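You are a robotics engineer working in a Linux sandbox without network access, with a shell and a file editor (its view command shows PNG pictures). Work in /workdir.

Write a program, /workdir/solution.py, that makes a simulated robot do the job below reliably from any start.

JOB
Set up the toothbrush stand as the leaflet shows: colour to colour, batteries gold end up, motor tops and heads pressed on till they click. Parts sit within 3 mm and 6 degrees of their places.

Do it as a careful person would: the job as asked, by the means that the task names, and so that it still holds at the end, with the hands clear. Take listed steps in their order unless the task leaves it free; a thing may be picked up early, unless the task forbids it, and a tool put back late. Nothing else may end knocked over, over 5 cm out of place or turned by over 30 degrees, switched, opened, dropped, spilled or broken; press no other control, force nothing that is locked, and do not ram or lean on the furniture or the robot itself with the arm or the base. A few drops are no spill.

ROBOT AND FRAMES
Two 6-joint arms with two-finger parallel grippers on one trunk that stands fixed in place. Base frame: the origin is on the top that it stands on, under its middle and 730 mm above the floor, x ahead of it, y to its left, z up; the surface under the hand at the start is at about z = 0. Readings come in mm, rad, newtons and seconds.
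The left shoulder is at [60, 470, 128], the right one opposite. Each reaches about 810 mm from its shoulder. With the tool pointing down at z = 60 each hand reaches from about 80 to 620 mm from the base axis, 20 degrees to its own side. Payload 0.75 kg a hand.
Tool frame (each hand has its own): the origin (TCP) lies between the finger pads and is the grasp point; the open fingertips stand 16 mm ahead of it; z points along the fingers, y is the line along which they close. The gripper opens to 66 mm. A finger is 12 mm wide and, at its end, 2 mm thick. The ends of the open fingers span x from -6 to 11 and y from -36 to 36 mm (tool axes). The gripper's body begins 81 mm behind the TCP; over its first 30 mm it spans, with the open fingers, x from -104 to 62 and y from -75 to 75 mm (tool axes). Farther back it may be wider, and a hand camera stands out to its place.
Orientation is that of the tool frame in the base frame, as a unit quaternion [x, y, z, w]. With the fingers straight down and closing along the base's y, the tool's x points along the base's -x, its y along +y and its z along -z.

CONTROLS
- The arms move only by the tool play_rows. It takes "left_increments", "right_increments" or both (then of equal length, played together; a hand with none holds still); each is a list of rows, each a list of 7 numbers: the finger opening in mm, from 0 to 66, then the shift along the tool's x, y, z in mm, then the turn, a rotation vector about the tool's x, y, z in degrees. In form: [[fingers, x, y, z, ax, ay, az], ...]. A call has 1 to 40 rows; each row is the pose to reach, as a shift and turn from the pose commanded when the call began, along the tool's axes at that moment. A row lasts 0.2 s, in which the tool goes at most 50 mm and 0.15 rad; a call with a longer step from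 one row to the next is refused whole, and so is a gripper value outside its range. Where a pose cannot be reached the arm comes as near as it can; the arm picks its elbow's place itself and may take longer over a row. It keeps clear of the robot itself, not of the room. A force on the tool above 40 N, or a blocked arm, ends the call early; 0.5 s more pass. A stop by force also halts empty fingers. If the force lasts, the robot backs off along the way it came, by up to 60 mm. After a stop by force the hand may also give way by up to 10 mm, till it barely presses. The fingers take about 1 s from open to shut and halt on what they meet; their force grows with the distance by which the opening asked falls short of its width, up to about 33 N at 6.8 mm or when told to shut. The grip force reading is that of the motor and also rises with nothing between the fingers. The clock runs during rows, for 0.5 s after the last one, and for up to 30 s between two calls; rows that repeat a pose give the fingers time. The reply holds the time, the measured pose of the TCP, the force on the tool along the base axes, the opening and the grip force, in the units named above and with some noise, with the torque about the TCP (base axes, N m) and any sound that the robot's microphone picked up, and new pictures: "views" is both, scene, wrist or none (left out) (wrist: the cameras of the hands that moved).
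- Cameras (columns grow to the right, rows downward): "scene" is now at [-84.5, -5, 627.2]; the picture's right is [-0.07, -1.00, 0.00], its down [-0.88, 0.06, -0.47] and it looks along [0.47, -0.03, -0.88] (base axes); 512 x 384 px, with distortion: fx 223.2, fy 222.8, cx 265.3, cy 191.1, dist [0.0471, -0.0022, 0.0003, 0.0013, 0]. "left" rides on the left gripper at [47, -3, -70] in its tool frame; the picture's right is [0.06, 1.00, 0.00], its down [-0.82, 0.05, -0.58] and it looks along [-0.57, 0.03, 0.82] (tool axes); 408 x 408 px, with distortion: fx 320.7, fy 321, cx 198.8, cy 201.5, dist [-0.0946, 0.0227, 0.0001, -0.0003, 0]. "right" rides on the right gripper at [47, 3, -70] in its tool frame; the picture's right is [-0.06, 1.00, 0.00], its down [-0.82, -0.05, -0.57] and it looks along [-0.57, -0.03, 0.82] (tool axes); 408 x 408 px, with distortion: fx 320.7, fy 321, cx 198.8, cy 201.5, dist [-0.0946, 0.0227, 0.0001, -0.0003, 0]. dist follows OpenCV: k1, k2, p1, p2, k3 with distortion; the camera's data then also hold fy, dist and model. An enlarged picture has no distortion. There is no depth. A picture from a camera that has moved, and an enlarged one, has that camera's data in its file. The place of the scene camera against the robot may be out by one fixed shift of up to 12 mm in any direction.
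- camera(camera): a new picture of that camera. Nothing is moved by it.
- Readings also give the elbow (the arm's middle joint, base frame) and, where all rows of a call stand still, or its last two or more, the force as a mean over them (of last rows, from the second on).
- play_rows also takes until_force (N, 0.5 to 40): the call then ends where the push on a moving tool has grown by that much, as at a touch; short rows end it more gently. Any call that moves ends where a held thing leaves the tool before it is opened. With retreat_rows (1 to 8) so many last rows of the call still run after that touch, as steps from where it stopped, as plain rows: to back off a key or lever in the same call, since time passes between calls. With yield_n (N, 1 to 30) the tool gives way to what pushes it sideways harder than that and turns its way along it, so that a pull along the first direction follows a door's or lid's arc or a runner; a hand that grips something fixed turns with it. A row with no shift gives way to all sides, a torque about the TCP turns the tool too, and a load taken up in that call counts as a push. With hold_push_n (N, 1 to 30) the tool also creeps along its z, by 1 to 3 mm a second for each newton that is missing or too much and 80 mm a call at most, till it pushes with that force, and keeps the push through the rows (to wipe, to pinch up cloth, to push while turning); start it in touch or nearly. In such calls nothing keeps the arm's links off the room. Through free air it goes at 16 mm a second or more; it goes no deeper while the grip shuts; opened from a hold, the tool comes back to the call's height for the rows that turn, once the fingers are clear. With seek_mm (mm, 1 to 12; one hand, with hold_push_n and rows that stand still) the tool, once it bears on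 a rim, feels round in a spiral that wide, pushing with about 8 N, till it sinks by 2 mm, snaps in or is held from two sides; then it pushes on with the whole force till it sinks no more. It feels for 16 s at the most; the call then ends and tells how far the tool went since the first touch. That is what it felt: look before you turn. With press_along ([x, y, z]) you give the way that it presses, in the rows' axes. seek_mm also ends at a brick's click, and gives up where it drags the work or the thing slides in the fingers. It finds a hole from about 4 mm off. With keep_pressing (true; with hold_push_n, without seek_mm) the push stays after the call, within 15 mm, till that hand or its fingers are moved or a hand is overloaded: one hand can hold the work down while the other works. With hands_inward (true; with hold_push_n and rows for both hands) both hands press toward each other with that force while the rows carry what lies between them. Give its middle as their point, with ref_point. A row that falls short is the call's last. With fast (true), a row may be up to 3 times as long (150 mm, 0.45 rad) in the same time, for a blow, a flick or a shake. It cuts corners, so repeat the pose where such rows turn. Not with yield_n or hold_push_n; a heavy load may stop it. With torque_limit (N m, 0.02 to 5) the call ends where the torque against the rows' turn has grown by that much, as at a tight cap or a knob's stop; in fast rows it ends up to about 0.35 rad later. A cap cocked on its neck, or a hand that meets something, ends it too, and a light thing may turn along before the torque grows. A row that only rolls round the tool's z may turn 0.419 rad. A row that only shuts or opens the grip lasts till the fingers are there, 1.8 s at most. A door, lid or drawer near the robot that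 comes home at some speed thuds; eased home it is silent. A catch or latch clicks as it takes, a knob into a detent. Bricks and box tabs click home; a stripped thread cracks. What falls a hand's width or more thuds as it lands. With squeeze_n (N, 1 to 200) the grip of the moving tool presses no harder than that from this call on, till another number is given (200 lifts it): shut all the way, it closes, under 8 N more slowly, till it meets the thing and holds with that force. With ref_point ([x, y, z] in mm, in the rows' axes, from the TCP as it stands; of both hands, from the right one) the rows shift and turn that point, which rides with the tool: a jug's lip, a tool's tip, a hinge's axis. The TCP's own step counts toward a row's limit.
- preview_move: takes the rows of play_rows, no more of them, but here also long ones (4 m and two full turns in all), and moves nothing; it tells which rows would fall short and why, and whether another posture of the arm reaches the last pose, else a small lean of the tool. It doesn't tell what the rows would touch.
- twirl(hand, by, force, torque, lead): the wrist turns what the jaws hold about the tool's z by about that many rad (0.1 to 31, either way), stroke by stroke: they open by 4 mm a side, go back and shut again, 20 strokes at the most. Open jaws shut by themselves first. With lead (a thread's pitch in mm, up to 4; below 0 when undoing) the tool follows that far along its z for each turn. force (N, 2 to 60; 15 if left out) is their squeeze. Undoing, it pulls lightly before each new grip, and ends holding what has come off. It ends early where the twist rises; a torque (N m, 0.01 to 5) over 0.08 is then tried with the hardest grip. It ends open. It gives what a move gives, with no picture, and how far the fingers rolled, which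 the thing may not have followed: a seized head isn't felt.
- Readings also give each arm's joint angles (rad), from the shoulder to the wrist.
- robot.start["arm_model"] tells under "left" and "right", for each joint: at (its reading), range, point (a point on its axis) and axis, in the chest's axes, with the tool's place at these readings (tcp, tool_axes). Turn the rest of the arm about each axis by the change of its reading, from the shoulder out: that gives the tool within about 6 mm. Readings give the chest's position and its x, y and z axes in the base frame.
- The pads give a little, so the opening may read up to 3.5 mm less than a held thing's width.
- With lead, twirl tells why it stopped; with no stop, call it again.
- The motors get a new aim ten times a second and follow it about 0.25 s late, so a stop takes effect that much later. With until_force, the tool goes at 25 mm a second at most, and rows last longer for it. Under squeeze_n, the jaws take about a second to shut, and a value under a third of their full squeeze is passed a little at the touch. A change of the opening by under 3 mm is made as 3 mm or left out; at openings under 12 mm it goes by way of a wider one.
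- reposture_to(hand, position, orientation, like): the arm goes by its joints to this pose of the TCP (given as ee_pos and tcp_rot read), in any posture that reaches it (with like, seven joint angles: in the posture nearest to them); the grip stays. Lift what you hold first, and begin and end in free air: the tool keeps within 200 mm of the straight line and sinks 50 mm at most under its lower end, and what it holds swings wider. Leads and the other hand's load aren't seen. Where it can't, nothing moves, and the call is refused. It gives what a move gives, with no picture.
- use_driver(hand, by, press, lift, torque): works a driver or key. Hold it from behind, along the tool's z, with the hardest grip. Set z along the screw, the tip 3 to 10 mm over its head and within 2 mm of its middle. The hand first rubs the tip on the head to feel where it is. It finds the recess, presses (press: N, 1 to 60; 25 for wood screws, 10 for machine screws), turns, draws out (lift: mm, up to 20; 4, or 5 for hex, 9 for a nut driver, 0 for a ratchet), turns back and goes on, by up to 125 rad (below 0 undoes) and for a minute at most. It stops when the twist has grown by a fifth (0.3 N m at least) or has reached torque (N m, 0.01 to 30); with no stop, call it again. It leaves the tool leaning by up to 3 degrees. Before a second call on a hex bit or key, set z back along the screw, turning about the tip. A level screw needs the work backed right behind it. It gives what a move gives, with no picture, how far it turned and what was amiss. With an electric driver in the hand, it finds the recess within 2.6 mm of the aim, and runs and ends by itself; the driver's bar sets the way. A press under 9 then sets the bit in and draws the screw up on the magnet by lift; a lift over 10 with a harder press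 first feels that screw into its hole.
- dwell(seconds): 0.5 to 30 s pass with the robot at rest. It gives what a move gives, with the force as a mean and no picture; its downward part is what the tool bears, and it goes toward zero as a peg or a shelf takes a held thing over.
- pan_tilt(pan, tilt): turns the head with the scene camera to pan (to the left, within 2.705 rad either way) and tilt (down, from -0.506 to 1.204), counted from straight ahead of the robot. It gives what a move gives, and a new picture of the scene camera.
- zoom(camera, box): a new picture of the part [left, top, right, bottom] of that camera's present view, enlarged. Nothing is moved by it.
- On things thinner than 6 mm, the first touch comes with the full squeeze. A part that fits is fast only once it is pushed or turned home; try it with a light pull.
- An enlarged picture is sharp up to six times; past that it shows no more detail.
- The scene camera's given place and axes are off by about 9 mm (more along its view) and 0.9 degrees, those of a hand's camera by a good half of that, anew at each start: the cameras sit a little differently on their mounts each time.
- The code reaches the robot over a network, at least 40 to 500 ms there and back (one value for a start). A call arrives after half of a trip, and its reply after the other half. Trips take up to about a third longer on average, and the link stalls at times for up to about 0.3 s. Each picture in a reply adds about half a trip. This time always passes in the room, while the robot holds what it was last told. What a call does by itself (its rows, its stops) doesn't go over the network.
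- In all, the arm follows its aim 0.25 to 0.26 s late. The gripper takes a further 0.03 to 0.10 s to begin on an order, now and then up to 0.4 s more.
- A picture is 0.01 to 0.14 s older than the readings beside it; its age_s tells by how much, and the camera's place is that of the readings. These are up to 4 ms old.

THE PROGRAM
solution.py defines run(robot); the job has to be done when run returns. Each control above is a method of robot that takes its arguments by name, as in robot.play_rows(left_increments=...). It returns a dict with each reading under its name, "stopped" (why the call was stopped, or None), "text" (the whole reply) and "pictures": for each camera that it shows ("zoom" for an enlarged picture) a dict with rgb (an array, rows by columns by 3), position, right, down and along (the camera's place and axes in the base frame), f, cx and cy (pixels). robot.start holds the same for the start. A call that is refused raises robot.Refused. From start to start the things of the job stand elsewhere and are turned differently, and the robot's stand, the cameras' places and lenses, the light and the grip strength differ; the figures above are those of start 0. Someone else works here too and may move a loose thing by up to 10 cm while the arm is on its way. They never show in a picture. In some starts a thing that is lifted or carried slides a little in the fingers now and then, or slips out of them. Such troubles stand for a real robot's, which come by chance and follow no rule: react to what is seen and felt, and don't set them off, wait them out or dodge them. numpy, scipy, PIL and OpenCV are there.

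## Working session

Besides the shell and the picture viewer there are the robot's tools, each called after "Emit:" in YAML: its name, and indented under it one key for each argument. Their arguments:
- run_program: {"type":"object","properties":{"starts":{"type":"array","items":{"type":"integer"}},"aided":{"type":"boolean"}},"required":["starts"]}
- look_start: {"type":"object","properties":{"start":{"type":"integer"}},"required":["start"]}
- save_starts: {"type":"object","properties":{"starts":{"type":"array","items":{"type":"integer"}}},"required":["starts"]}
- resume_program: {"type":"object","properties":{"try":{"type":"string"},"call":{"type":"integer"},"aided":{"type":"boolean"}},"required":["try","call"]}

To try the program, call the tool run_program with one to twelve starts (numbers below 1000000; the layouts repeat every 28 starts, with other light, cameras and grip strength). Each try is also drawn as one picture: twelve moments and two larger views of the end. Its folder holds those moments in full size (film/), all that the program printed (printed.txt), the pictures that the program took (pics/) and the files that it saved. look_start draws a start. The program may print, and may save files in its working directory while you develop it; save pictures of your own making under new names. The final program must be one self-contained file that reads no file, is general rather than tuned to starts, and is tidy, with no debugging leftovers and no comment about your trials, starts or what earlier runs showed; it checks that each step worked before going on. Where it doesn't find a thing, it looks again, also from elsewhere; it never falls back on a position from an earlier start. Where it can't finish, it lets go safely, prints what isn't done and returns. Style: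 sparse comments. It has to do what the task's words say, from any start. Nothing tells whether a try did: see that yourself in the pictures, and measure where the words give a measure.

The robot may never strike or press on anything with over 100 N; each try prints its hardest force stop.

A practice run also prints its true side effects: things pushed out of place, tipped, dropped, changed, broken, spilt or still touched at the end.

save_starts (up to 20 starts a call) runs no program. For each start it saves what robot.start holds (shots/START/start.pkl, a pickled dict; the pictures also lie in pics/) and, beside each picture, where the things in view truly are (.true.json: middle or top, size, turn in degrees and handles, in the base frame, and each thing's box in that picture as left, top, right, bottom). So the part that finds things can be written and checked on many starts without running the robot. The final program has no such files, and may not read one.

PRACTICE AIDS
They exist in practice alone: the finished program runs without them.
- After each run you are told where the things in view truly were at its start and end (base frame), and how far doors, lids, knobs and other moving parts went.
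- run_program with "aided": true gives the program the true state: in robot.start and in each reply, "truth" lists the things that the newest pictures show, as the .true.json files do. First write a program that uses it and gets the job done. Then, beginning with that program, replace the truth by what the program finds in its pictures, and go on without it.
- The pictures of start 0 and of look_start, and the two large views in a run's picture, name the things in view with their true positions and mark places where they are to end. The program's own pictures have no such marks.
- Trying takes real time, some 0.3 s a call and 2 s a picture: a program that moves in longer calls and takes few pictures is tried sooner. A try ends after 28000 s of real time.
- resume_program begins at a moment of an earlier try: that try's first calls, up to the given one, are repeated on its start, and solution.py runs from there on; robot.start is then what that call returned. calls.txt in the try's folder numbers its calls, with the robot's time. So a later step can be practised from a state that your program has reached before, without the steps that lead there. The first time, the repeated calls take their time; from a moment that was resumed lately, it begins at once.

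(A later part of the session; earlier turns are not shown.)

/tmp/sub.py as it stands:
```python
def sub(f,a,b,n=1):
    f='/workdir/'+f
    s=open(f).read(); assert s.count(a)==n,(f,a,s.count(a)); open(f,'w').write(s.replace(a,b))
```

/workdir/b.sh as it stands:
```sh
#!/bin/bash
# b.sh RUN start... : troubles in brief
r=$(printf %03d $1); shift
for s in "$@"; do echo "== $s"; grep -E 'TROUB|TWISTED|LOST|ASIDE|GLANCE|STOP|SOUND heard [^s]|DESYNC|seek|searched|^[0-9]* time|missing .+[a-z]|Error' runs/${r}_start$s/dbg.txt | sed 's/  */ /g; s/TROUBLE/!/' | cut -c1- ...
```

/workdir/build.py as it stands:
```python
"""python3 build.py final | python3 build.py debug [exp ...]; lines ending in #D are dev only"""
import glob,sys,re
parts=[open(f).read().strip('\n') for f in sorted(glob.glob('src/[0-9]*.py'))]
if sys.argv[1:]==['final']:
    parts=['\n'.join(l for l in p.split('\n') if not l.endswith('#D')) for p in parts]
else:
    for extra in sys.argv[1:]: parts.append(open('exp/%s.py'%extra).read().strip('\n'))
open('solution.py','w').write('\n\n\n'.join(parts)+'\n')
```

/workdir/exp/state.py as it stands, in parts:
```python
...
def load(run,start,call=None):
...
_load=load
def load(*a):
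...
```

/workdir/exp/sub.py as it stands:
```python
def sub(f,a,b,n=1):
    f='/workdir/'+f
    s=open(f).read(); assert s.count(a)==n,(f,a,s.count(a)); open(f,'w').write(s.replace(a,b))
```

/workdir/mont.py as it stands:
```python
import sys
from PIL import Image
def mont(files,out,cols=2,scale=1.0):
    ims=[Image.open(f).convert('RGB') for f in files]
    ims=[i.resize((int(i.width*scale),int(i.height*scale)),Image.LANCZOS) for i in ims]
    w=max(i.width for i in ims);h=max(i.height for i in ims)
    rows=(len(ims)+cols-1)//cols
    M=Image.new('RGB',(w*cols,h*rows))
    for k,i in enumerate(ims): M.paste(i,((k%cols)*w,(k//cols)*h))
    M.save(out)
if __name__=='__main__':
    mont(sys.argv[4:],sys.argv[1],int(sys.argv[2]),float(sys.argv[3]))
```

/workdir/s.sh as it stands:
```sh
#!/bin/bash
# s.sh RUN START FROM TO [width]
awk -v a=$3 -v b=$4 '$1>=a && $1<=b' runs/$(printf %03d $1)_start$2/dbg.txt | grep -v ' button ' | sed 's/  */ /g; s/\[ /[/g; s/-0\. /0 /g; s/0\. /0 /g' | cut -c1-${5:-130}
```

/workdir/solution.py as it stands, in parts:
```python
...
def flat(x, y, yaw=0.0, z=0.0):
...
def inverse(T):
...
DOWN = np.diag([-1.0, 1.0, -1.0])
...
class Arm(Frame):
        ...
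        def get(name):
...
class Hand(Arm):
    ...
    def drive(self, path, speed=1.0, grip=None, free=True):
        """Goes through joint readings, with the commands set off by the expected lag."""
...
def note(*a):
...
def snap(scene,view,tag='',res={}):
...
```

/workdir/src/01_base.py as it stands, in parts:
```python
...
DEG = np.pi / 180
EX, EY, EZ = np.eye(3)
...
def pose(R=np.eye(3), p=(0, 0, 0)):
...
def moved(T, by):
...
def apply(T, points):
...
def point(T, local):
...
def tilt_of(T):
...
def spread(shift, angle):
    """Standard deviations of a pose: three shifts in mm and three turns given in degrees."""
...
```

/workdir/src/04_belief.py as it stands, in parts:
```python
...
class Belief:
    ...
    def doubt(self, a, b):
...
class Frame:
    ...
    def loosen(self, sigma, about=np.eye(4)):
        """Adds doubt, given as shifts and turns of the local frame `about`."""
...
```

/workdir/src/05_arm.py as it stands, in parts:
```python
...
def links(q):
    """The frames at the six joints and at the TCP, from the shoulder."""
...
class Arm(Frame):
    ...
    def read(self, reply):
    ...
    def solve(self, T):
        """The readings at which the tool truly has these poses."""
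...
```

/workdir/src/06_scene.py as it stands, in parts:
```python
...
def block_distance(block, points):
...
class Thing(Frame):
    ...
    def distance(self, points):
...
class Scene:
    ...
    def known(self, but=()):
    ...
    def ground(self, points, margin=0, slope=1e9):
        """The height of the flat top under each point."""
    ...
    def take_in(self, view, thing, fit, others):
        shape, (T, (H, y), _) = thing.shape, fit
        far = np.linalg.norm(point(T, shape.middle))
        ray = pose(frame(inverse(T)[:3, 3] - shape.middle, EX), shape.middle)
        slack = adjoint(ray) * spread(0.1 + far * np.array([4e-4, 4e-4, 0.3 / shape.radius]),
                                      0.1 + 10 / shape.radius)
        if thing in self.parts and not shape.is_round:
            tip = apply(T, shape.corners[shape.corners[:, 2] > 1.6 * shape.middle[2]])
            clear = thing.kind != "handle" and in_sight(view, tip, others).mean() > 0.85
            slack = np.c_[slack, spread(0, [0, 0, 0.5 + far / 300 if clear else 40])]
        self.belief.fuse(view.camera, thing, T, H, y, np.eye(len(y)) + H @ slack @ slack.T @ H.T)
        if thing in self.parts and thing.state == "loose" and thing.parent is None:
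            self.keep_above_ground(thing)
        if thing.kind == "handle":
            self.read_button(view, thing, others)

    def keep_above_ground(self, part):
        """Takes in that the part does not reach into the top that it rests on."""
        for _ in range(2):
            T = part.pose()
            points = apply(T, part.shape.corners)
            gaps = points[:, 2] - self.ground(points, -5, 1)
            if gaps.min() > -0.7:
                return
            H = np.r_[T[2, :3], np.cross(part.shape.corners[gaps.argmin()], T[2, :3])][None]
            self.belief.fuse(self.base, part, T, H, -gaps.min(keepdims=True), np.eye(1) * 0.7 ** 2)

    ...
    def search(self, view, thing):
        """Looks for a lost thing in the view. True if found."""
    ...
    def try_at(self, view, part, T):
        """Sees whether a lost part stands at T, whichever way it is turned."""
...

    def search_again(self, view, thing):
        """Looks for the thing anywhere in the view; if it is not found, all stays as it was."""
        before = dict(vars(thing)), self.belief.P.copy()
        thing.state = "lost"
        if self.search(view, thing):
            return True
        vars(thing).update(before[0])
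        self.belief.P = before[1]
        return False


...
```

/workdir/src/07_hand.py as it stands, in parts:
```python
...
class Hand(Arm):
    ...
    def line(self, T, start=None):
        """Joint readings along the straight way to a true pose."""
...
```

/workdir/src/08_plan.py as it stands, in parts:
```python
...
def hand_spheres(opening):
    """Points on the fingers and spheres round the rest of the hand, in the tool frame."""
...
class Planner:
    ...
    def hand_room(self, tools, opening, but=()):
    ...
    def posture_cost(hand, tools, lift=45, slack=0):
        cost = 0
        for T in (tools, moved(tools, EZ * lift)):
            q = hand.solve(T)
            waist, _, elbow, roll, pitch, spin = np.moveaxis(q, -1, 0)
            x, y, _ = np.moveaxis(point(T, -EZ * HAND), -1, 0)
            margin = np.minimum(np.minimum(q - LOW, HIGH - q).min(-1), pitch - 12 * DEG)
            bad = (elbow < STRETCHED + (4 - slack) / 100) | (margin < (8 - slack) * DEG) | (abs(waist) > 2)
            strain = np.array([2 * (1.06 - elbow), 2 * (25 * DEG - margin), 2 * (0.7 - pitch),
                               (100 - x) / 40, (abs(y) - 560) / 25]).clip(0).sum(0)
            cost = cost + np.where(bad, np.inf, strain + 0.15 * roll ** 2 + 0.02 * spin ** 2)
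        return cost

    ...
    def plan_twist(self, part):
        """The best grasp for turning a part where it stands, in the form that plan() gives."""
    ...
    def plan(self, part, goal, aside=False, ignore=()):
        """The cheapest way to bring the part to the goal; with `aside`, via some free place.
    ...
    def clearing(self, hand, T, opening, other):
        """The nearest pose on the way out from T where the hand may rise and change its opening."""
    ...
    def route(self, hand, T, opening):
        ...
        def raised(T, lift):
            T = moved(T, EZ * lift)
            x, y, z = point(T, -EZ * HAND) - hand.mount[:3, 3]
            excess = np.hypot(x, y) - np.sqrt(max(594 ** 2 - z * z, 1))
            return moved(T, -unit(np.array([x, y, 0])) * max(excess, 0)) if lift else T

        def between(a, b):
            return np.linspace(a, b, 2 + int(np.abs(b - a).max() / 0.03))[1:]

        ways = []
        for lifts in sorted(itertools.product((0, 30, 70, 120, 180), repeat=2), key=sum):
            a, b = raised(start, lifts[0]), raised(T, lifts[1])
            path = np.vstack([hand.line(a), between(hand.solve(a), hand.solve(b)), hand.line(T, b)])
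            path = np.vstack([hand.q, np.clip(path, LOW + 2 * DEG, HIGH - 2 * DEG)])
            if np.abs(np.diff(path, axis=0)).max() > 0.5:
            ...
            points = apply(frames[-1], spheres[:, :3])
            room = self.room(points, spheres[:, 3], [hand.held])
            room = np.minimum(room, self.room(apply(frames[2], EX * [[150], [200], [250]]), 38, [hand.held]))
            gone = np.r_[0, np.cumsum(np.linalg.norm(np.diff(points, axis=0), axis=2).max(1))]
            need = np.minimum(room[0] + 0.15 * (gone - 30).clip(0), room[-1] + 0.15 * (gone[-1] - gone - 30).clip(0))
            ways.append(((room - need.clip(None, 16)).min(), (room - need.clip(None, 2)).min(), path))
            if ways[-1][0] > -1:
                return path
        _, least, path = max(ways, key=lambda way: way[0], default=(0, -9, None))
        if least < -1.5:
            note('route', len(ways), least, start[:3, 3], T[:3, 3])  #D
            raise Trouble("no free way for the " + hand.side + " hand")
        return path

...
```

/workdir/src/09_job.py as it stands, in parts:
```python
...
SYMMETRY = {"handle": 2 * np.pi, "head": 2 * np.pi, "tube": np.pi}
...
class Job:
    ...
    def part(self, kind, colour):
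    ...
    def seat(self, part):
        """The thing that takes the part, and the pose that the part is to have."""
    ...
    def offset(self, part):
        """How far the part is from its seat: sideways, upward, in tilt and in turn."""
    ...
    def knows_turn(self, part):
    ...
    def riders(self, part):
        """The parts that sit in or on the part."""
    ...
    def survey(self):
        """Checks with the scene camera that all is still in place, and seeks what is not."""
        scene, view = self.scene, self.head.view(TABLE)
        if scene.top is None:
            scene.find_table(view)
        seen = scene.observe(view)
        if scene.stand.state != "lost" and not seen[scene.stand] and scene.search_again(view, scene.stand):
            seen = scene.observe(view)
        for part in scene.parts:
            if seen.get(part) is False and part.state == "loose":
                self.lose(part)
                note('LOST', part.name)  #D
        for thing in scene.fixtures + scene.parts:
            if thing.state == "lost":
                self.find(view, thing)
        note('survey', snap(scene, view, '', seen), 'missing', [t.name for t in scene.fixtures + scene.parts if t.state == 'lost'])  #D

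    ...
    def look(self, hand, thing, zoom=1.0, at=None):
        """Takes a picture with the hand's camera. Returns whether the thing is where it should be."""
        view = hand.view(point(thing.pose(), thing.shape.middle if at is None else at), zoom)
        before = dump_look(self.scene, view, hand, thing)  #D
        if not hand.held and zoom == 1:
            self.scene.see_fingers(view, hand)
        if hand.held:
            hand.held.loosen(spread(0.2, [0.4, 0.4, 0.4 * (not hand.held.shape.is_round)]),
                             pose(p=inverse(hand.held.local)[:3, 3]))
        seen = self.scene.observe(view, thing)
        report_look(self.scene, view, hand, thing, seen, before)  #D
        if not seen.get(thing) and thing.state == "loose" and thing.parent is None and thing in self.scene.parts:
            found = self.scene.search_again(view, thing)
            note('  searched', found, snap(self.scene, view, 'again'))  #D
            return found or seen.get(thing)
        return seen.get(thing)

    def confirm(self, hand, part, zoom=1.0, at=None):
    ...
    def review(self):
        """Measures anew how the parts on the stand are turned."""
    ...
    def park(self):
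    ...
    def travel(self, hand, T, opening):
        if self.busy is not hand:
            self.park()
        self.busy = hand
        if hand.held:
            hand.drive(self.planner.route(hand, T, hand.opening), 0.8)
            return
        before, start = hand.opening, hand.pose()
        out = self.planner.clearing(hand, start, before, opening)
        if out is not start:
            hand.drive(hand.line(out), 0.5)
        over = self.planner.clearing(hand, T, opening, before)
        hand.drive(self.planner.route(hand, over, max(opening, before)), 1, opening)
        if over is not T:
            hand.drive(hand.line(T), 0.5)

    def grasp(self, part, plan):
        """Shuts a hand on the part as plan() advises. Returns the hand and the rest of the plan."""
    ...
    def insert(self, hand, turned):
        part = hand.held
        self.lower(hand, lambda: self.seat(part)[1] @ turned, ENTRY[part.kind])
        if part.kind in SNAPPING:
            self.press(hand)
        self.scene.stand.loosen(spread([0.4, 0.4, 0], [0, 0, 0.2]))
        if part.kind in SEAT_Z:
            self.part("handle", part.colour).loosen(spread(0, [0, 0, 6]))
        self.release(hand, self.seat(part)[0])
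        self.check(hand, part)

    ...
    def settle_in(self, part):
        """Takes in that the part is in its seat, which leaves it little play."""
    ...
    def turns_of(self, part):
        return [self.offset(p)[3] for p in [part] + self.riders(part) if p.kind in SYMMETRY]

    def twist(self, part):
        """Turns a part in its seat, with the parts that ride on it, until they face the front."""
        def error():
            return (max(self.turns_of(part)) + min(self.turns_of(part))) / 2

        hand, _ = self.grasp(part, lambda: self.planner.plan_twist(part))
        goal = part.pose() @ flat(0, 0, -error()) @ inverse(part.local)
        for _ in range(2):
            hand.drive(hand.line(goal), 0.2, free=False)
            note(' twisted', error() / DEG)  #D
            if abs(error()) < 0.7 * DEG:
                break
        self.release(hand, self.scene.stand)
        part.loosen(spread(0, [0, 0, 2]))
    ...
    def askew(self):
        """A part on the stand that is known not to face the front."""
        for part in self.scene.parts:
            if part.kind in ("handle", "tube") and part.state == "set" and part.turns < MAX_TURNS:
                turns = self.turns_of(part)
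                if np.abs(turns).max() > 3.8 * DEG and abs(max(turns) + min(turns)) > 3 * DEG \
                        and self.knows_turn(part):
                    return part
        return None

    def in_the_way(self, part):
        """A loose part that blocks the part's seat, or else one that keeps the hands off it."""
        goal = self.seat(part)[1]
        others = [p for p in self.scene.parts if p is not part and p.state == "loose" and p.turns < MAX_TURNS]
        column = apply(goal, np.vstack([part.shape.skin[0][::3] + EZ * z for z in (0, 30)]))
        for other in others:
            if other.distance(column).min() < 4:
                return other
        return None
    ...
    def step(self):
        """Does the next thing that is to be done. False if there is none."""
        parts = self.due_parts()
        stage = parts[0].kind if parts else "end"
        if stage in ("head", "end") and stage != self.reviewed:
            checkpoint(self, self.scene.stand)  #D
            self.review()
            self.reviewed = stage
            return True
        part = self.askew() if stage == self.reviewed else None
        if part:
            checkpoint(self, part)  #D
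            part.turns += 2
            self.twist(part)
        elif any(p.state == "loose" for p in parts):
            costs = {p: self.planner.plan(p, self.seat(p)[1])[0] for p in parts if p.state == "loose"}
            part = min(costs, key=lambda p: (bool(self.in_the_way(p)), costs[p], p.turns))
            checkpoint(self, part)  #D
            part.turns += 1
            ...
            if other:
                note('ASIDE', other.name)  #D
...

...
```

```bash
cd /workdir && cat > /tmp/p.py <<'E'
exec(open('exp/sub.py').read())
P='src/08_plan.py'
sub(P,'''max(594 ** 2 - z * z, 1)''','''max(578 ** 2 - z * z, 1)''')
sub(P,'''        def between(a, b):
            return np.linspace(a, b, 2 + int(np.abs(b - a).max() / 0.03))[1:]

        ways = []
        for lifts in sorted(itertools.product((0, 30, 70, 120, 180), repeat=2), key=sum):
            a, b = raised(start, lifts[0]), raised(T, lifts[1])
            path = np.vstack([hand.line(a), between(hand.solve(a), hand.solve(b)), hand.line(T, b)])
''','''        def between(a, b, detour):
            stops = [a] + [np.r_[aloft[:3], q[3:]] for q in (a, b) if detour] + [b]
            return np.vstack([np.linspace(q, r, 2 + int(np.abs(r - q).max() / 0.03))[1:]
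                              for q, r in zip(stops, stops[1:])])

        ways, aloft = [], hand.solve(pose(DOWN, (280, hand.sign * 220, 250)))
        heights = (0, 30, 70, 120, 180)
        for detour, *lifts in sorted(itertools.product((0, 400), heights, heights), key=sum):
            if detour and ways and max(way[0] for way in ways) > -10 and max(way[1] for way in ways) > 0:
                break
            a, b = raised(start, lifts[0]), raised(T, lifts[1])
            path = np.vstack([hand.line(a), between(hand.solve(a), hand.solve(b), detour), hand.line(T, b)])
''')
sub(P,'''        _, least, path = max(ways, key=lambda way: way[0], default=(0, -9, None))
''','''        _, least, path = max(ways, key=lambda way: way[0] + 3 * min(way[1], 0), default=(0, -9, None))
''')
E
python3 /tmp/p.py; sed -i 's/ and max(way\[1\] for way in ways) > 0:/:/; s/if detour and ways and max(way\[0\] for way in ways) > -10:/if detour and any(ample > -8 and least > -0.5 for ample, least, _ in ways):/' src/08_plan.py; python3 exp/t_route.py 20 11; cat > /tmp/f.py <<'E'
exec(open('/workdir/exp/state.py').read())
j=load(20,11,400); sc=j.scene
for p in sc.parts:
    if p.kind=='battery' and p.state=='loose':
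        p.colour='red'; z=lambda: (apply(p.pose(),p.shape.corners)[:,2]-sc.ground(apply(p.pose(),p.shape.corners))).min()
        print(point(p.pose(),p.shape.middle),tilt_of(p.pose())/DEG,z(),j.planner.plan(p,j.seat(p)[1])[0],np.sqrt(np.diag(j.belief.doubt(sc.base,p)))/spread(1,1))
        sc.keep_above_ground(p); print(point(p.pose(),p.shape.middle),tilt_of(p.pose())/DEG,z(),j.planner.plan(p,j.seat(p)[1])[0])
E
python3 /tmp/f.py; grep -h -i battery runs/020_start11/printed.txt | head
```

```text
11 200 tube hover no free way for the left hand [123. 123.  91.] [-1.91  0.51  1.9   1.06  1.65 -2.6 ]
11 400 battery no grasp
11 600 battery no grasp
11 cases 36 failed 1 extra legs 0
[304.42 349.41  10.73] 89.17589393299306 -4.6186919232946195 inf [0.68 1.62 1.87 0.29 0.23 0.96]
[304.32 349.45  11.62] 89.46382251782565 -3.61021872893601 inf
[248.88 198.53   2.55] 88.575994429563 -5.032149218335949 inf [1.33 1.16 1.72 0.38 0.27 0.95]
[248.57 198.45   3.58] 89.36039427974667 -3.66640655860672 inf
Not done: the battery is not in its place.
Not done: the battery is not in its place.
```

```bash
cd /workdir && cat > /tmp/p.py <<'E'
exec(open('exp/sub.py').read())
S='src/06_scene.py'
sub(S,'''            self.keep_above_ground(thing)
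''','''            self.keep_above_ground(thing, ray)
''')
sub(S,'''    def keep_above_ground(self, part):
        """Takes in that the part does not reach into the top that it rests on."""
''','''    def keep_above_ground(self, part, ray):
        """Lifts a part that seems sunk into its ground, mostly along the line of sight `ray`."""
''')
sub(S,'''            H = np.r_[T[2, :3], np.cross(''','''            part.loosen(spread([0, 0, -gaps.min()], 0), ray)
            H = np.r_[T[2, :3], np.cross(''')
E
python3 /tmp/p.py; sed -i 's/sc.keep_above_ground(p)/sc.keep_above_ground(p,pose(frame(point(inverse(p.pose()),sc.head.pose()[:3,3]),EX),p.shape.middle))/' /tmp/f.py; cat >> /tmp/f.py <<'E'
j=load(20,11,200); h=j.hands[0]; P=j.planner; T=h.pose(); print(T, h.opening)
for o in (20,h.opening,66): print([P.hand_room(moved(T,EZ*z),round(o)).round(1) for z in range(0,140,15)])
C=P.clearing(h,T,h.opening,40); print(C[:3,3]); 
for t in j.scene.known():
    sp=hand_spheres(66); d=(t.distance(apply(T,sp[:,:3]))-sp[:,3]).min()
    if d<30: print(t.name,d,t.state,t.pose()[:3,3])
print([(block_distance(b,apply(T,sp[:,:3]))-sp[:,3]).min() for b in P.own])
print([(block_distance(b,apply(h.parent.pose()@links(h.q+h.offset())[2],EX*[[150],[200],[250]]))-38).min() for b in P.own])
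E
python3 /tmp/f.py
```

```text
[304.42 349.41  10.73] 89.17589393299306 -4.6186919232946195 inf [0.68 1.62 1.87 0.29 0.23 0.96]
[301.62 347.13  15.18] 89.1826509519454 -0.16935062461448158 9.845497794065048
[248.96 198.37   2.22] 88.52751973994405 -5.38121067109018 inf [1.32 1.16 1.72 0.38 0.27 0.95]
[246.19 196.53   7.48] 88.54071647664108 -0.12392931557296816 26.37197306614459
[[ -0.25  -0.17   0.95 123.08]
 [ -0.11   0.98   0.15 123.39]
 [ -0.96  -0.07  -0.26  90.6 ]
 [  0.     0.     0.     1.  ]] 35.8
[np.float64(13.1), np.float64(13.1), np.float64(13.1), np.float64(13.1), np.float64(13.1), np.float64(13.1), np.float64(13.1), np.float64(13.1), np.float64(13.1), np.float64(13.1)]
[np.float64(13.1), np.float64(13.1), np.float64(13.1), np.float64(13.1), np.float64(13.1), np.float64(13.1), np.float64(13.1), np.float64(13.1), np.float64(13.1), np.float64(13.1)]
[np.float64(13.1), np.float64(13.1), np.float64(13.1), np.float64(13.1), np.float64(13.1), np.float64(13.1), np.float64(13.1), np.float64(13.1), np.float64(13.1), np.float64(13.1)]
[123.08 123.39  90.6 ]
green handle 28.324190168000314 loose [160.71 129.75   3.22]
[np.float64(190.473723016121), np.float64(203.20819399680875), np.float64(400.9245872087655), np.float64(422.5204481026599), np.float64(13.144438474847092)]
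[np.float64(251.97577070880214), np.float64(187.09065752318952), np.float64(482.98181851972504), np.float64(488.8853257288083), np.float64(47.84130409932348)]
```

```bash
cd /workdir && cat > /tmp/p.py <<'E'
exec(open('exp/sub.py').read())
J='src/09_job.py'
sub(J,'''            if seen.get(part) is False and part.state == "loose":
''','''            in_stand = part.parent is scene.stand and not self.riders(part)
            if seen.get(part) is False and (part.state == "loose" or in_stand and seen[scene.stand]):
''')
sub(J,'''        if not seen.get(thing) and thing.state == "loose" and thing.parent is None and thing in self.scene.parts:
            found = self.scene.search_again(view, thing)
            note('  searched', found, snap(self.scene, view, 'again'))  #D
            return found or seen.get(thing)
        return seen.get(thing)
''','''        if seen.get(thing) or thing is self.scene.stand:
            return seen.get(thing)
        if thing.state == "loose" and thing.parent is None and self.scene.search_again(view, thing):
            note('  searched', True, snap(self.scene, view, 'again'))  #D
            return True
        if thing.kind == "tube" and thing.parent is self.scene.stand \\
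                and self.scene.search_again(view, thing, self.seat(thing)[1]):
            note('  searched seat', snap(self.scene, view, 'again'))  #D
            self.settle_in(thing)
            return True
        return seen.get(thing)
''')
sub(J,'''            self.review()
            self.reviewed = stage
''','''            self.park()
            self.survey()
            self.review()
            self.reviewed = stage
''')
sub(J,'''        self.scene.stand.loosen(spread([0.4, 0.4, 0], [0, 0, 0.2]))
''','''        if part.kind in ("tube", "handle"):
            self.reviewed = None
        self.scene.stand.loosen(spread([0.4, 0.4, 0], [0, 0, 0.2]))
''')
sub(J,'''        return [self.offset(p)[3] for p in [part] + self.riders(part) if p.kind in SYMMETRY]
''','''        heads = [p for p in self.riders(part) if p.kind == "head" and self.knows_turn(p)]
        return [self.offset(p)[3] for p in [part] + heads]
''')
sub(J,'''        def error():
            return (max(self.turns_of(part)) + min(self.turns_of(part))) / 2

        hand, _ = self.grasp(part, lambda: self.planner.plan_twist(part))
        goal = part.pose() @ flat(0, 0, -error()) @ inverse(part.local)
        for _ in range(2):
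            hand.drive(hand.line(goal), 0.2, free=False)
            note(' twisted', error() / DEG)  #D
            if abs(error()) < 0.7 * DEG:
                break
''','''        turns = self.turns_of(part)
        share = (max(turns) + min(turns)) / 2 - turns[0]

        def error():
            return self.offset(part)[3] + share

        hand, _ = self.grasp(part, lambda: self.planner.plan_twist(part))
        goal = part.pose() @ flat(0, 0, -error()) @ inverse(part.local)
        for _ in range(2):
            hand.drive(hand.line(goal), 0.2, free=False)
            note(' twisted', error() / DEG)  #D
            if abs(error()) < 0.7 * DEG:
                break
''')
S='src/06_scene.py'
sub(S,'''    def search_again(self, view, thing):
        """Looks for the thing anywhere in the view; if it is not found, all stays as it was."""
''','''    def search_again(self, view, thing, at=None):
        """Looks for the thing at a pose or anywhere; if it is not found, all stays as it was."""
''')
sub(S,'''        if self.search(view, thing):
            return True
        vars(thing)''','''        if self.search(view, thing) if at is None else self.try_at(view, thing, at):
            return True
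        vars(thing)''')
P='src/08_plan.py'
sub(P,'''(margin < (8 - slack) * DEG) | (abs(waist) > 2)''','''(margin < (8 - slack) * DEG) | (x < -5 * slack)''')
sub(P,'''            waist, _, elbow, roll, pitch, spin = np.moveaxis(q, -1, 0)''','''            elbow, roll, pitch, spin = np.moveaxis(q[..., 2:], -1, 0)''')
E
python3 /tmp/p.py; python3 build.py debug e8; python3 -c "import ast;ast.parse(open('solution.py').read())"
```

```text
(no output)
```

Emit:
run_program:
  starts: [7,13,14,15,16,17,18,19]

```text
start 7: the program ran to its end; ended at 1002 s after 620 calls; force stops 0; side effects: none; picture: runs/021_start7/film.png
truly, at the start (base frame, mm): red brush handle middle [280.0, 213.0, 47.0], turned -90.0 degrees; black brush battery middle [243.0, 210.0, 33.0], turned 62.0 degrees; yellow brush handle middle [341.0, 328.0, 47.0], turned -30.0 degrees; black brush battery middle [263.0, 248.0, 33.0], turned 109.0 degrees; green brush handle middle [444.0, 314.0, 13.0], turned 87.0 degrees; black brush battery middle [227.0, 348.0, 33.0], turned 176.0 degrees; blue brush handle middle [284.0, 336.0, 47.0], turned -70.0 degrees; black brush battery middle [269.0, 120.0, 25.0], turned 82.0 degrees; orange rinse beaker middle [385.0, 180.0, 46.0], turned 137.0 degrees; teal toothpaste tube middle [285.0, -355.0, 63.0], turned -166.0 degrees; red motor top middle [342.0, -143.0, 13.0], turned 97.0 degrees; red brush head middle [213.0, -361.0, 41.0], turned -90.0 degrees; yellow motor top middle [359.0, -380.0, 21.0], turned -123.0 degrees; yellow brush head middle [213.0, -307.0, 41.0], turned -90.0 degrees; green motor top middle [381.0, -44.0, 13.0], turned 96.0 degrees; green brush head middle [213.0, -253.0, 41.0], turned -90.0 degrees
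truly, at the end (base frame, mm): red brush handle middle [241.0, 61.0, 55.0], turned -90.0 degrees; yellow brush handle middle [241.0, 7.0, 55.0], turned -89.0 degrees; green brush handle middle [241.0, -47.0, 55.0], turned -92.0 degrees; blue brush handle middle [241.0, -101.0, 55.0], turned -89.0 degrees; black brush battery middle [241.0, -101.0, 83.0], turned 102.0 degrees; orange rinse beaker middle [302.0, 34.0, 54.0], turned 122.0 degrees; teal toothpaste tube middle [302.0, -74.0, 71.0], turned 90.0 degrees; red motor top middle [241.0, 61.0, 124.0], turned -164.0 degrees; red brush head middle [239.0, 61.0, 171.0], turned -89.0 degrees; yellow motor top middle [241.0, 7.0, 124.0], turned -149.0 degrees; yellow brush head middle [239.0, 7.0, 171.0], turned -91.0 degrees; green motor top middle [241.0, -47.0, 124.0], turned -30.0 degrees; green brush head middle [239.0, -47.0, 171.0], turned -91.0 degrees; blue motor top middle [241.0, -101.0, 124.0], turned 146.0 degrees; blue brush head middle [239.0, -101.0, 171.0], turned -91.0 degrees; brush head board middle [287.0, -277.0, 11.0], turned -89.0 degrees

start 13: the program ran to its end; ended at 1034 s after 649 calls; force stops 0; side effects: none; picture: runs/021_start13/film.png
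truly, at the start (base frame, mm): red brush handle middle [300.0, 418.0, 47.0], turned 171.0 degrees; black brush battery middle [249.0, 508.0, 33.0], turned -123.0 degrees; yellow brush handle middle [330.0, 521.0, 47.0], turned -90.0 degrees; black brush battery middle [252.0, 558.0, 25.0], turned -41.0 degrees; green brush handle middle [393.0, 342.0, 47.0], turned -124.0 degrees; black brush battery middle [377.0, 548.0, 33.0], turned -114.0 degrees; blue brush handle middle [321.0, 481.0, 47.0], turned 4.0 degrees; black brush battery middle [278.0, 323.0, 25.0], turned -55.0 degrees; orange rinse beaker middle [406.0, 461.0, 46.0], turned 151.0 degrees; teal toothpaste tube middle [505.0, -75.0, 11.0], turned 69.0 degrees; red motor top middle [319.0, -23.0, 21.0], turned 160.0 degrees; red brush head middle [263.0, -161.0, 41.0], turned -90.0 degrees; yellow motor top middle [506.0, -113.0, 13.0], turned -147.0 degrees; yellow brush head middle [263.0, -107.0, 41.0], turned -90.0 degrees; green motor top middle [432.0, 93.0, 13.0], turned -101.0 degrees; green brush head middle [263.0, -53.0, 41.0], turned -90.0 degrees
truly, at the end (base frame, mm): red brush handle middle [291.0, 261.0, 55.0], turned -91.0 degrees; yellow brush handle middle [291.0, 207.0, 55.0], turned -90.0 degrees; green brush handle middle [291.0, 153.0, 55.0], turned -93.0 degrees; black brush battery middle [291.0, 261.0, 83.0], turned -119.0 degrees; blue brush handle middle [291.0, 99.0, 55.0], turned -90.0 degrees; orange rinse beaker middle [354.0, 234.0, 54.0], turned 153.0 degrees; teal toothpaste tube middle [353.0, 126.0, 71.0], turned 89.0 degrees; red motor top middle [291.0, 261.0, 124.0], turned 71.0 degrees; red brush head middle [289.0, 261.0, 171.0], turned -91.0 degrees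; yellow motor top middle [291.0, 207.0, 124.0], turned -148.0 degrees; yellow brush head middle [289.0, 207.0, 171.0], turned -93.0 degrees; green motor top middle [291.0, 153.0, 124.0], turned 132.0 degrees; green brush head middle [289.0, 153.0, 171.0], turned -87.0 degrees; blue motor top middle [291.0, 99.0, 124.0], turned -139.0 degrees; blue brush head middle [289.0, 99.0, 171.0], turned -88.0 degrees; brush handle board middle [335.0, 440.0, 10.0], turned -90.0 degrees

start 14: the program ran to its end; ended at 1132 s after 678 calls; force stops 0; side effects: none; picture: runs/021_start14/film.png
truly, at the start (base frame, mm): red brush handle middle [316.0, 313.0, 47.0], turned 104.0 degrees; black brush battery middle [252.0, 208.0, 33.0], turned 151.0 degrees; yellow brush handle middle [224.0, 323.0, 47.0], turned -130.0 degrees; black brush battery middle [274.0, 379.0, 7.0], turned 7.0 degrees; green brush handle middle [372.0, 152.0, 47.0], turned 35.0 degrees; black brush battery middle [313.0, 254.0, 33.0], turned -161.0 degrees; blue brush handle middle [269.0, 267.0, 47.0], turned -83.0 degrees; black brush battery middle [237.0, 139.0, 33.0], turned -120.0 degrees; orange rinse beaker middle [372.0, 227.0, 46.0], turned -79.0 degrees; teal toothpaste tube middle [294.0, -359.0, 63.0], turned 16.0 degrees; red motor top middle [332.0, -175.0, 21.0], turned 127.0 degrees; red brush head middle [213.0, -361.0, 41.0], turned -90.0 degrees; yellow motor top middle [379.0, -359.0, 21.0], turned 17.0 degrees; yellow brush head middle [213.0, -307.0, 41.0], turned -90.0 degrees; green motor top middle [373.0, -256.0, 21.0], turned 91.0 degrees; green brush head middle [213.0, -253.0, 41.0], turned -90.0 degrees
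truly, at the end (base frame, mm): red brush handle middle [241.0, 61.0, 55.0], turned -88.0 degrees; black brush battery middle [241.0, -47.0, 83.0], turned 105.0 degrees; yellow brush handle middle [241.0, 7.0, 55.0], turned -90.0 degrees; green brush handle middle [241.0, -47.0, 55.0], turned -91.0 degrees; black brush battery middle [241.0, 7.0, 83.0], turned -164.0 degrees; blue brush handle middle [241.0, -101.0, 55.0], turned -87.0 degrees; orange rinse beaker middle [303.0, 34.0, 54.0], turned -88.0 degrees; teal toothpaste tube middle [303.0, -74.0, 71.0], turned -89.0 degrees; red motor top middle [241.0, 61.0, 124.0], turned -174.0 degrees; red brush head middle [239.0, 61.0, 171.0], turned -89.0 degrees; yellow motor top middle [241.0, 7.0, 124.0], turned -133.0 degrees; yellow brush head middle [239.0, 7.0, 171.0], turned -91.0 degrees; green motor top middle [241.0, -47.0, 124.0], turned -45.0 degrees; green brush head middle [239.0, -47.0, 171.0], turned -90.0 degrees; blue motor top middle [241.0, -101.0, 124.0], turned 96.0 degrees; blue brush head middle [240.0, -101.0, 171.0], turned -91.0 degrees

start 15: the program ran to its end; ended at 1114 s after 718 calls; force stops 0; side effects: none; picture: runs/021_start15/film.png
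truly, at the start (base frame, mm): red brush handle middle [330.0, 314.0, 47.0], turned -90.0 degrees; black brush battery middle [364.0, 409.0, 33.0], turned 86.0 degrees; yellow brush handle middle [312.0, 494.0, 13.0], turned -1.0 degrees; black brush battery middle [265.0, 480.0, 7.0], turned 0.0 degrees; green brush handle middle [422.0, 174.0, 13.0], turned 180.0 degrees; black brush battery middle [399.0, 437.0, 33.0], turned -41.0 degrees; blue brush handle middle [330.0, 368.0, 47.0], turned -90.0 degrees; black brush battery middle [233.0, 240.0, 33.0], turned -67.0 degrees; orange rinse beaker middle [442.0, 354.0, 46.0], turned 75.0 degrees; teal toothpaste tube middle [423.0, -124.0, 63.0], turned -17.0 degrees; red motor top middle [475.0, -184.0, 13.0], turned 12.0 degrees; red brush head middle [263.0, -261.0, 41.0], turned -90.0 degrees; yellow motor top middle [407.0, -290.0, 21.0], turned -19.0 degrees; yellow brush head middle [263.0, -207.0, 41.0], turned -90.0 degrees; green motor top middle [315.0, -77.0, 21.0], turned 135.0 degrees; green brush head middle [263.0, -153.0, 41.0], turned -90.0 degrees
truly, at the end (base frame, mm): red brush handle middle [291.0, 161.0, 55.0], turned -91.0 degrees; black brush battery middle [291.0, 108.0, 83.0], turned 83.0 degrees; yellow brush handle middle [291.0, 107.0, 55.0], turned -88.0 degrees; black brush battery middle [291.0, -2.0, 83.0], turned 63.0 degrees; green brush handle middle [291.0, 53.0, 55.0], turned -93.0 degrees; black brush battery middle [291.0, 161.0, 83.0], turned -53.0 degrees; blue brush handle middle [291.0, -1.0, 55.0], turned -91.0 degrees; orange rinse beaker middle [352.0, 135.0, 54.0], turned 75.0 degrees; teal toothpaste tube middle [354.0, 26.0, 71.0], turned 92.0 degrees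; red motor top middle [291.0, 161.0, 124.0], turned 167.0 degrees; red brush head middle [289.0, 161.0, 171.0], turned -92.0 degrees; yellow motor top middle [291.0, 107.0, 124.0], turned -162.0 degrees; yellow brush head middle [289.0, 108.0, 171.0], turned -94.0 degrees; green motor top middle [291.0, 53.0, 124.0], turned -79.0 degrees; green brush head middle [289.0, 53.0, 171.0], turned -92.0 degrees; blue motor top middle [291.0, -1.0, 124.0], turned -51.0 degrees

start 16: the program ran to its end; ended at 923 s after 603 calls; force stops 0; side effects: none; picture: runs/021_start16/film.png
truly, at the start (base frame, mm): red brush handle middle [400.0, 228.0, 47.0], turned -3.0 degrees; black brush battery middle [252.0, 334.0, 7.0], turned 0.0 degrees; yellow brush handle middle [300.0, 161.0, 47.0], turned -8.0 degrees; black brush battery middle [294.0, 211.0, 33.0], turned -109.0 degrees; green brush handle middle [372.0, 46.0, 27.0], turned -3.0 degrees; black brush battery middle [265.0, 163.0, 33.0], turned -90.0 degrees; blue brush handle middle [345.0, 184.0, 47.0], turned -91.0 degrees; black brush battery middle [472.0, 249.0, 7.0], turned -91.0 degrees; orange rinse beaker middle [401.0, 321.0, 42.0], turned -25.0 degrees; teal toothpaste tube middle [415.0, -222.0, 63.0], turned 65.0 degrees; red motor top middle [320.0, -416.0, 21.0], turned 171.0 degrees; red brush head middle [263.0, -411.0, 41.0], turned -90.0 degrees; yellow motor top middle [511.0, -294.0, 13.0], turned 170.0 degrees; yellow brush head middle [263.0, -357.0, 41.0], turned -90.0 degrees; green motor top middle [321.0, -355.0, 21.0], turned -151.0 degrees; green brush head middle [263.0, -303.0, 41.0], turned -90.0 degrees
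truly, at the end (base frame, mm): red brush handle middle [291.0, 11.0, 55.0], turned -90.0 degrees; yellow brush handle middle [291.0, -43.0, 55.0], turned -89.0 degrees; black brush battery middle [291.0, 11.0, 83.0], turned -116.0 degrees; green brush handle middle [291.0, -97.0, 55.0], turned -88.0 degrees; blue brush handle middle [287.0, -164.0, 72.0], turned -96.0 degrees; black brush battery middle [472.0, 249.0, 7.0], turned -91.0 degrees; orange rinse beaker middle [353.0, -15.0, 54.0], turned -92.0 degrees; teal toothpaste tube middle [354.0, -124.0, 71.0], turned 90.0 degrees; red motor top middle [291.0, 11.0, 124.0], turned -70.0 degrees; red brush head middle [289.0, 11.0, 171.0], turned -88.0 degrees; yellow motor top middle [291.0, -43.0, 124.0], turned 4.0 degrees; yellow brush head middle [289.0, -43.0, 171.0], turned -92.0 degrees; green motor top middle [291.0, -97.0, 124.0], turned -59.0 degrees; green brush head middle [289.0, -97.0, 171.0], turned -92.0 degrees; blue motor top middle [388.0, -344.0, 21.0], turned 82.0 degrees; blue brush head middle [263.0, -248.0, 41.0], turned -90.0 degrees
Not done: the blue handle is not in its place.
Not done: the blue top is not in its place.
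Not done: the blue head is not in its place.
Not done: the battery is not in its place.

start 17: the program ran to its end; ended at 928 s after 594 calls; force stops 0; side effects: none; picture: runs/021_start17/film.png
truly, at the start (base frame, mm): red brush handle middle [404.0, 261.0, 47.0], turned 126.0 degrees; black brush battery middle [270.0, 352.0, 33.0], turned 93.0 degrees; yellow brush handle middle [330.0, 371.0, 47.0], turned -90.0 degrees; black brush battery middle [294.0, 254.0, 33.0], turned 144.0 degrees; green brush handle middle [459.0, 205.0, 39.0], turned 98.0 degrees; black brush battery middle [351.0, 260.0, 33.0], turned -179.0 degrees; blue brush handle middle [313.0, 317.0, 47.0], turned -120.0 degrees; black brush battery middle [235.0, 335.0, 33.0], turned -130.0 degrees; orange rinse beaker middle [416.0, 366.0, 46.0], turned -18.0 degrees; teal toothpaste tube middle [351.0, -227.0, 63.0], turned -40.0 degrees; red motor top middle [402.0, -283.0, 21.0], turned 163.0 degrees; red brush head middle [263.0, -311.0, 41.0], turned -90.0 degrees; yellow motor top middle [380.0, -93.0, 13.0], turned 83.0 degrees; yellow brush head middle [263.0, -257.0, 41.0], turned -90.0 degrees; green motor top middle [201.0, -132.0, 13.0], turned -149.0 degrees; green brush head middle [263.0, -203.0, 41.0], turned -90.0 degrees
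truly, at the end (base frame, mm): red brush handle middle [291.0, 111.0, 55.0], turned -90.0 degrees; black brush battery middle [291.0, 3.0, 83.0], turned 98.0 degrees; yellow brush handle middle [291.0, 57.0, 55.0], turned -91.0 degrees; black brush battery middle [291.0, 110.0, 83.0], turned 148.0 degrees; green brush handle middle [291.0, 3.0, 55.0], turned -91.0 degrees; black brush battery middle [291.0, 58.0, 83.0], turned 177.0 degrees; blue brush handle middle [291.0, -51.0, 55.0], turned -90.0 degrees; black brush battery middle [291.0, -51.0, 83.0], turned 166.0 degrees; orange rinse beaker middle [352.0, 84.0, 54.0], turned -24.0 degrees; teal toothpaste tube middle [353.0, -24.0, 71.0], turned -89.0 degrees; red motor top middle [291.0, 111.0, 124.0], turned -122.0 degrees; red brush head middle [289.0, 111.0, 171.0], turned -92.0 degrees; yellow motor top middle [291.0, 57.0, 124.0], turned -87.0 degrees; yellow brush head middle [289.0, 57.0, 171.0], turned -92.0 degrees; green motor top middle [291.0, 3.0, 124.0], turned -29.0 degrees; green brush head middle [289.0, 3.0, 171.0], turned -92.0 degrees

start 18: the program ran to its end; ended at 923 s after 589 calls; force stops 0; side effects: none; picture: runs/021_start18/film.png
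truly, at the start (base frame, mm): red brush handle middle [333.0, 205.0, 47.0], turned 35.0 degrees; black brush battery middle [252.0, 274.0, 33.0], turned -6.0 degrees; yellow brush handle middle [307.0, 348.0, 47.0], turned 51.0 degrees; black brush battery middle [234.0, 306.0, 33.0], turned 43.0 degrees; green brush handle middle [401.0, 335.0, 47.0], turned -176.0 degrees; black brush battery middle [334.0, 299.0, 33.0], turned -135.0 degrees; blue brush handle middle [285.0, 275.0, 47.0], turned -93.0 degrees; black brush battery middle [289.0, 152.0, 33.0], turned -114.0 degrees; orange rinse beaker middle [428.0, 158.0, 43.0], turned 83.0 degrees; teal toothpaste tube middle [366.0, -295.0, 63.0], turned 12.0 degrees; red motor top middle [133.0, -121.0, 13.0], turned -38.0 degrees; red brush head middle [213.0, -361.0, 41.0], turned -90.0 degrees; yellow motor top middle [375.0, -126.0, 13.0], turned 73.0 degrees; yellow brush head middle [213.0, -307.0, 41.0], turned -90.0 degrees; green motor top middle [386.0, -222.0, 21.0], turned 91.0 degrees; green brush head middle [213.0, -253.0, 41.0], turned -90.0 degrees
truly, at the end (base frame, mm): red brush handle middle [241.0, 61.0, 55.0], turned -90.0 degrees; black brush battery middle [241.0, -101.0, 83.0], turned 0.0 degrees; yellow brush handle middle [241.0, 7.0, 55.0], turned -92.0 degrees; green brush handle middle [241.0, -47.0, 55.0], turned -91.0 degrees; black brush battery middle [241.0, -47.0, 83.0], turned -131.0 degrees; blue brush handle middle [241.0, -101.0, 55.0], turned -91.0 degrees; black brush battery middle [241.0, 62.0, 83.0], turned -116.0 degrees; orange rinse beaker middle [303.0, 35.0, 54.0], turned 91.0 degrees; teal toothpaste tube middle [302.0, -74.0, 71.0], turned -90.0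 degrees; red motor top middle [241.0, 61.0, 124.0], turned 101.0 degrees; red brush head middle [239.0, 61.0, 171.0], turned -90.0 degrees; yellow motor top middle [241.0, 7.0, 124.0], turned -162.0 degrees; yellow brush head middle [239.0, 7.0, 171.0], turned -93.0 degrees; green motor top middle [241.0, -47.0, 124.0], turned -160.0 degrees; green brush head middle [240.0, -46.0, 171.0], turned -95.0 degrees; blue motor top middle [241.0, -101.0, 124.0], turned -30.0 degrees

start 19: the program ran to its end; ended at 1380 s after 732 calls; force stops 0; side effects: none; picture: runs/021_start19/film.png
truly, at the start (base frame, mm): red brush handle middle [336.0, 331.0, 47.0], turned 168.0 degrees; black brush battery middle [310.0, 256.0, 33.0], turned 107.0 degrees; yellow brush handle middle [369.0, 434.0, 13.0], turned 3.0 degrees; black brush battery middle [277.0, 289.0, 33.0], turned 159.0 degrees; green brush handle middle [246.0, 125.0, 13.0], turned 0.0 degrees; black brush battery middle [289.0, 338.0, 33.0], turned 177.0 degrees; blue brush handle middle [315.0, 379.0, 47.0], turned 128.0 degrees; black brush battery middle [371.0, 176.0, 33.0], turned 3.0 degrees; orange rinse beaker middle [416.0, 307.0, 46.0], turned 41.0 degrees; teal toothpaste tube middle [361.0, -355.0, 55.0], turned -139.0 degrees; red motor top middle [476.0, -217.0, 13.0], turned -24.0 degrees; red brush head middle [263.0, -311.0, 41.0], turned -90.0 degrees; yellow motor top middle [490.0, -118.0, 13.0], turned -126.0 degrees; yellow brush head middle [263.0, -257.0, 41.0], turned -90.0 degrees; green motor top middle [347.0, -109.0, 16.0], turned 56.0 degrees; green brush head middle [263.0, -203.0, 41.0], turned -90.0 degrees
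truly, at the end (base frame, mm): red brush handle middle [291.0, 111.0, 55.0], turned -91.0 degrees; black brush battery middle [291.0, 58.0, 83.0], turned 106.0 degrees; yellow brush handle middle [291.0, 57.0, 55.0], turned -88.0 degrees; black brush battery middle [291.0, 3.0, 83.0], turned 171.0 degrees; green brush handle middle [291.0, 3.0, 55.0], turned -92.0 degrees; black brush battery middle [292.0, 111.0, 83.0], turned 173.0 degrees; blue brush handle middle [291.0, -51.0, 55.0], turned -88.0 degrees; black brush battery middle [291.0, -50.0, 83.0], turned 11.0 degrees; orange rinse beaker middle [352.0, 84.0, 54.0], turned 33.0 degrees; teal toothpaste tube middle [353.0, -23.0, 71.0], turned 90.0 degrees; red motor top middle [291.0, 111.0, 124.0], turned 54.0 degrees; red brush head middle [290.0, 111.0, 171.0], turned -91.0 degrees; yellow motor top middle [291.0, 57.0, 124.0], turned -12.0 degrees; yellow brush head middle [289.0, 57.0, 171.0], turned -89.0 degrees; green motor top middle [291.0, 3.0, 124.0], turned -166.0 degrees; green brush head middle [289.0, 3.0, 171.0], turned -100.0 degrees
Not done: the green head does not face the front.
```

```bash
cd /workdir; ./b.sh 21 7 13 14 15 16 17 18 19 | cut -c1-600; python3 st.py 21; for s in 18 19; do grep -h REVIEW runs/021_start$s/dbg.txt | tail -1 | tr -d "'" ; done
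```

```text
== 7
161 GLANCE battery 53 | 161 ! the battery has been moved | 342 ! the red top has moved | 356 LOST red top | 620 time 865 | 
== 13
648 TWISTED green handle -1.256682188789897 | 649 time 891 | 
== 14
88 GLANCE battery 26 | 88 ! the battery has been moved | 406 ! out of reach | 678 time 981 | 
== 15
17 survey 1 missing ['battery'] | 230 GLANCE battery 75 | 230 ! the battery has been moved | 290 searched True 93 | 692 TWISTED yellow handle -0.930075577708545 | 705 TWISTED green handle -0.21195249832220397 | 717 TWISTED blue handle 0.6667050367934664 | 718 time 969 | 
== 16
17 survey 1 missing ['battery'] | 50 ASIDE green handle | 194 ! the blue handle has gone | (+1) 226 survey 63 missing ['blue handle'] | 228 seek blue handle False 64 | (+12) 257 seek blue handle True 77 | 261 GLANCE blue handle 78 | 261 ! the blue handle has been moved | 275 LOST blue handle | 275 survey 79 missing ['blue handle'] | (+1) 603 time 788 | 
== 17
427 TWISTED tube -0.04299326014774535 | 575 searched seat 186 | 594 time 828 | 
== 18
463 searched True 148 | 589 time 817 | 
== 19
17 survey 1 missing ['leaflet'] | 718 TWISTED green handle 0.10239495094526022 | 731 TWISTED green handle -0.8430864431825732 | 732 time 1055 | 
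beaker 8 hovers mean 1.9 entries [0 8] hover err [1.1 1.6] entered err [1.3 2.1] z [-0.7  1.1  2.   3.4]
tube 8 hovers mean 1.4 entries [0 8] hover err [0.9 1.5] entered err [1.1 2.4] z [ 7.8  8.5 10.3 15.3]
handle 32 hovers mean 1.2 entries [ 0 32] hover err [1.1 1.6] entered err [0.7 1.1] z [18.8 20.5 21.7 24. ]
battery 31 hovers mean 1.9 entries [ 0 30  0  0  0  0  0  1] hover err [0.9 1.5] entered err [0.6 2.4] z [26.8 28.3 29.2 35.2]
top 31 hovers mean 1.4 entries [ 0 31] hover err [0.9 1.7] entered err [1.  1.7] z [5.8 6.7 7.6 8. ]
head 31 hovers mean 3.3 entries [ 0 30  1] hover err [0.6 1.1] entered err [1.1 2.2] z [ 6.9  8.4  9.5 10.5]
588 REVIEW [(tube, 0.4, 0.8), (red handle, -0.9, 0.9), (yellow handle, -2.7, 0.7), (green handle, -0.7, 0.9), (blue handle, -0.3, 0.9), (red head, 2.0, 1.3), (yellow head, -1.5, 1.2), (green head, -3.4, 1.6), (blue head, -2.2, 1.6)]
704 REVIEW [(tube, -1.0, 1.1), (red handle, -1.4, 1.1), (yellow handle, 0.7, 0.9), (green handle, 0.1, 1.1), (blue handle, 3.2, 1.1), (red head, -0.3, 1.7), (yellow head, -0.1, 1.3), (green head, -8.7, 1.4), (blue head, -2.6, 1.4)]
```

```bash
cd /workdir && ./s.sh 21 16 140 228 120 | cut -c1-120
```

```text
141 v43 True d [-0.1 -0.1 0 0 0.1 0 ] cam 1.1 n4
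143 v44 True d [0 0 -0.1 0 0 0.1] cam 0.5 n3
143 hover [0.3 -1. 35. -0.3 0 0 ]
144 entered [0.2 0.2 21.6 -0.2 -0.1 0 ] [2. -1.6 4. ]
145 down [0.3 0 0.2 0 0 -0.1] [1.5 0 5.9]
148 v45 True d [-0.2 0.7 1.5 -0.2 0 -0.1] cam 2.3 n2
148 SET red handle [0.8 -1.1 0.2 -0.1] False
148 ===== yellow handle 194s
148 plan yellow handle cost 2.0 left tilt -15 at 65 room 20.0
152 v46 True d [0.1 -0.5 -0.7 0.1 0.1 -0.3] cam 0.8 n4
152 plan yellow handle cost 2.0 left tilt -15 at 65 room 20.0
154 v47 True d [0 0.1 0.2 0 0 -0.2] cam 0.2 n4
157 v48 True d [-0.1 0.4 0.2 0 0 -0.1] cam 0.4 n3
157 at grasp [-1.3 0.5 0.4 -0.2 0 0 ]
158 closed 24.2 want 26.0 32.6
160 v49 True d [0 -0.8 -0.2 -0.4 0.7 -1. ] cam 1.0 n3
160 goes to 0 [293. -44.1 17. ] left 1.9
162 v50 True d [-0.1 0.1 0.1 0.1 0.1 -0.3] cam 0.4 n6
164 v51 True d [0 0 -0.1 0 0 -0.2] cam 0.6 n6
164 hover [-0.1 0 34.3 -0.1 -0.2 -0.3]
165 entered [0.3 0.5 20.4 0.1 0.2 0.3] [-1.6 3. 0.3]
166 down [0.4 -0.2 0.8 0.1 0 0.1] [1.8 -0.6 5.1]
169 v52 True d [-0.8 2. -2.2 -0.4 -0.9 -0.2] cam 0.9 n6
169 SET yellow handle [0.6 0.8 0.8 0.1] False
169 ===== blue handle 220s
169 plan blue handle cost 6.4 left tilt 40 at 70 room 20.0
173 v53 True d [-1.2 -1.2 -0.2 -0.2 0.4 0 ] cam 0.8 n1
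173 plan blue handle cost 6.2 left tilt 40 at 70 room 20.0
175 v54 True d [-0.1 0.6 0 0 0.1 0.1] cam 0.6 n1
178 v55 None d [0 0 0 0 0 0.] cam 0.0 n0
178 at grasp [0.2 -0.9 -0.2 0 0 0.1]
179 closed 23.9 want 26.0 33.2
181 v56 True d [0 -5.5 0.4 -8.1 0 0 ] cam 0.0 n1
181 goes to 0 [291.8 -152.1 17.2] left 3.0
183 v57 True d [0 0.2 -0.2 0.3 0 0 ] cam 2.0 n5
185 v58 True d [0 0.2 -0.1 0.2 -0.1 0 ] cam 0.6 n4
185 hover [-0.5 -0.3 36.2 0.2 -0.1 -0.2]
186 entered [-0.1 -1.7 24.7 -0.7 -0.2 -0.1] [7.4 -15.3 5.1]
187 wiggled [0.3 -3. 24.4 -0.9 -0.4 0 ] [9.2 -18.3 3.6]
188 down [1.3 -11.1 23.1 -3.4 -1. -0.1] [3.4 -12.7 14.4]
191 v59 None d [0 0.2 0 0 0 0 ] cam 0.4 n5
191 SET blue handle [8. 20.2 3.4 -0.1] False
194 v60 False d [0.7 2.2 0.6 0.1 0.1 0 ] cam 2.2 n8 GONE blue handle
194 TROUBLE the blue handle has gone
208 survey 61 missing []
208 ===== blue handle 275s
208 plan blue handle cost 8.6 right tilt -59 at 40 room 4.1
212 v62 False d [0 0 0 0 0 0.] cam 0.0 n0 GONE blue handle green handle
212 TROUBLE the blue handle has gone
226 survey 63 missing ['blue handle']
226 ===== blue handle 297s
228 seek blue handle False 64
```

```bash
cd /workdir && cat v.py | head -20; python3 v.py 21:16 53 55 56 58 59 60
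```

```text
import sys,glob
from mont import mont
d=glob.glob('runs/%03d_*'%int(sys.argv[1].split(':')[0])+(sys.argv[1].split(':')[1] if ':' in sys.argv[1] else ''))[0]
fs=['%s/v%03d.jpg'%(d,int(a)) for a in sys.argv[2:]]
mont(fs,'/tmp/a.png',min(len(fs),4 if len(fs)!=6 else 3),1)
```

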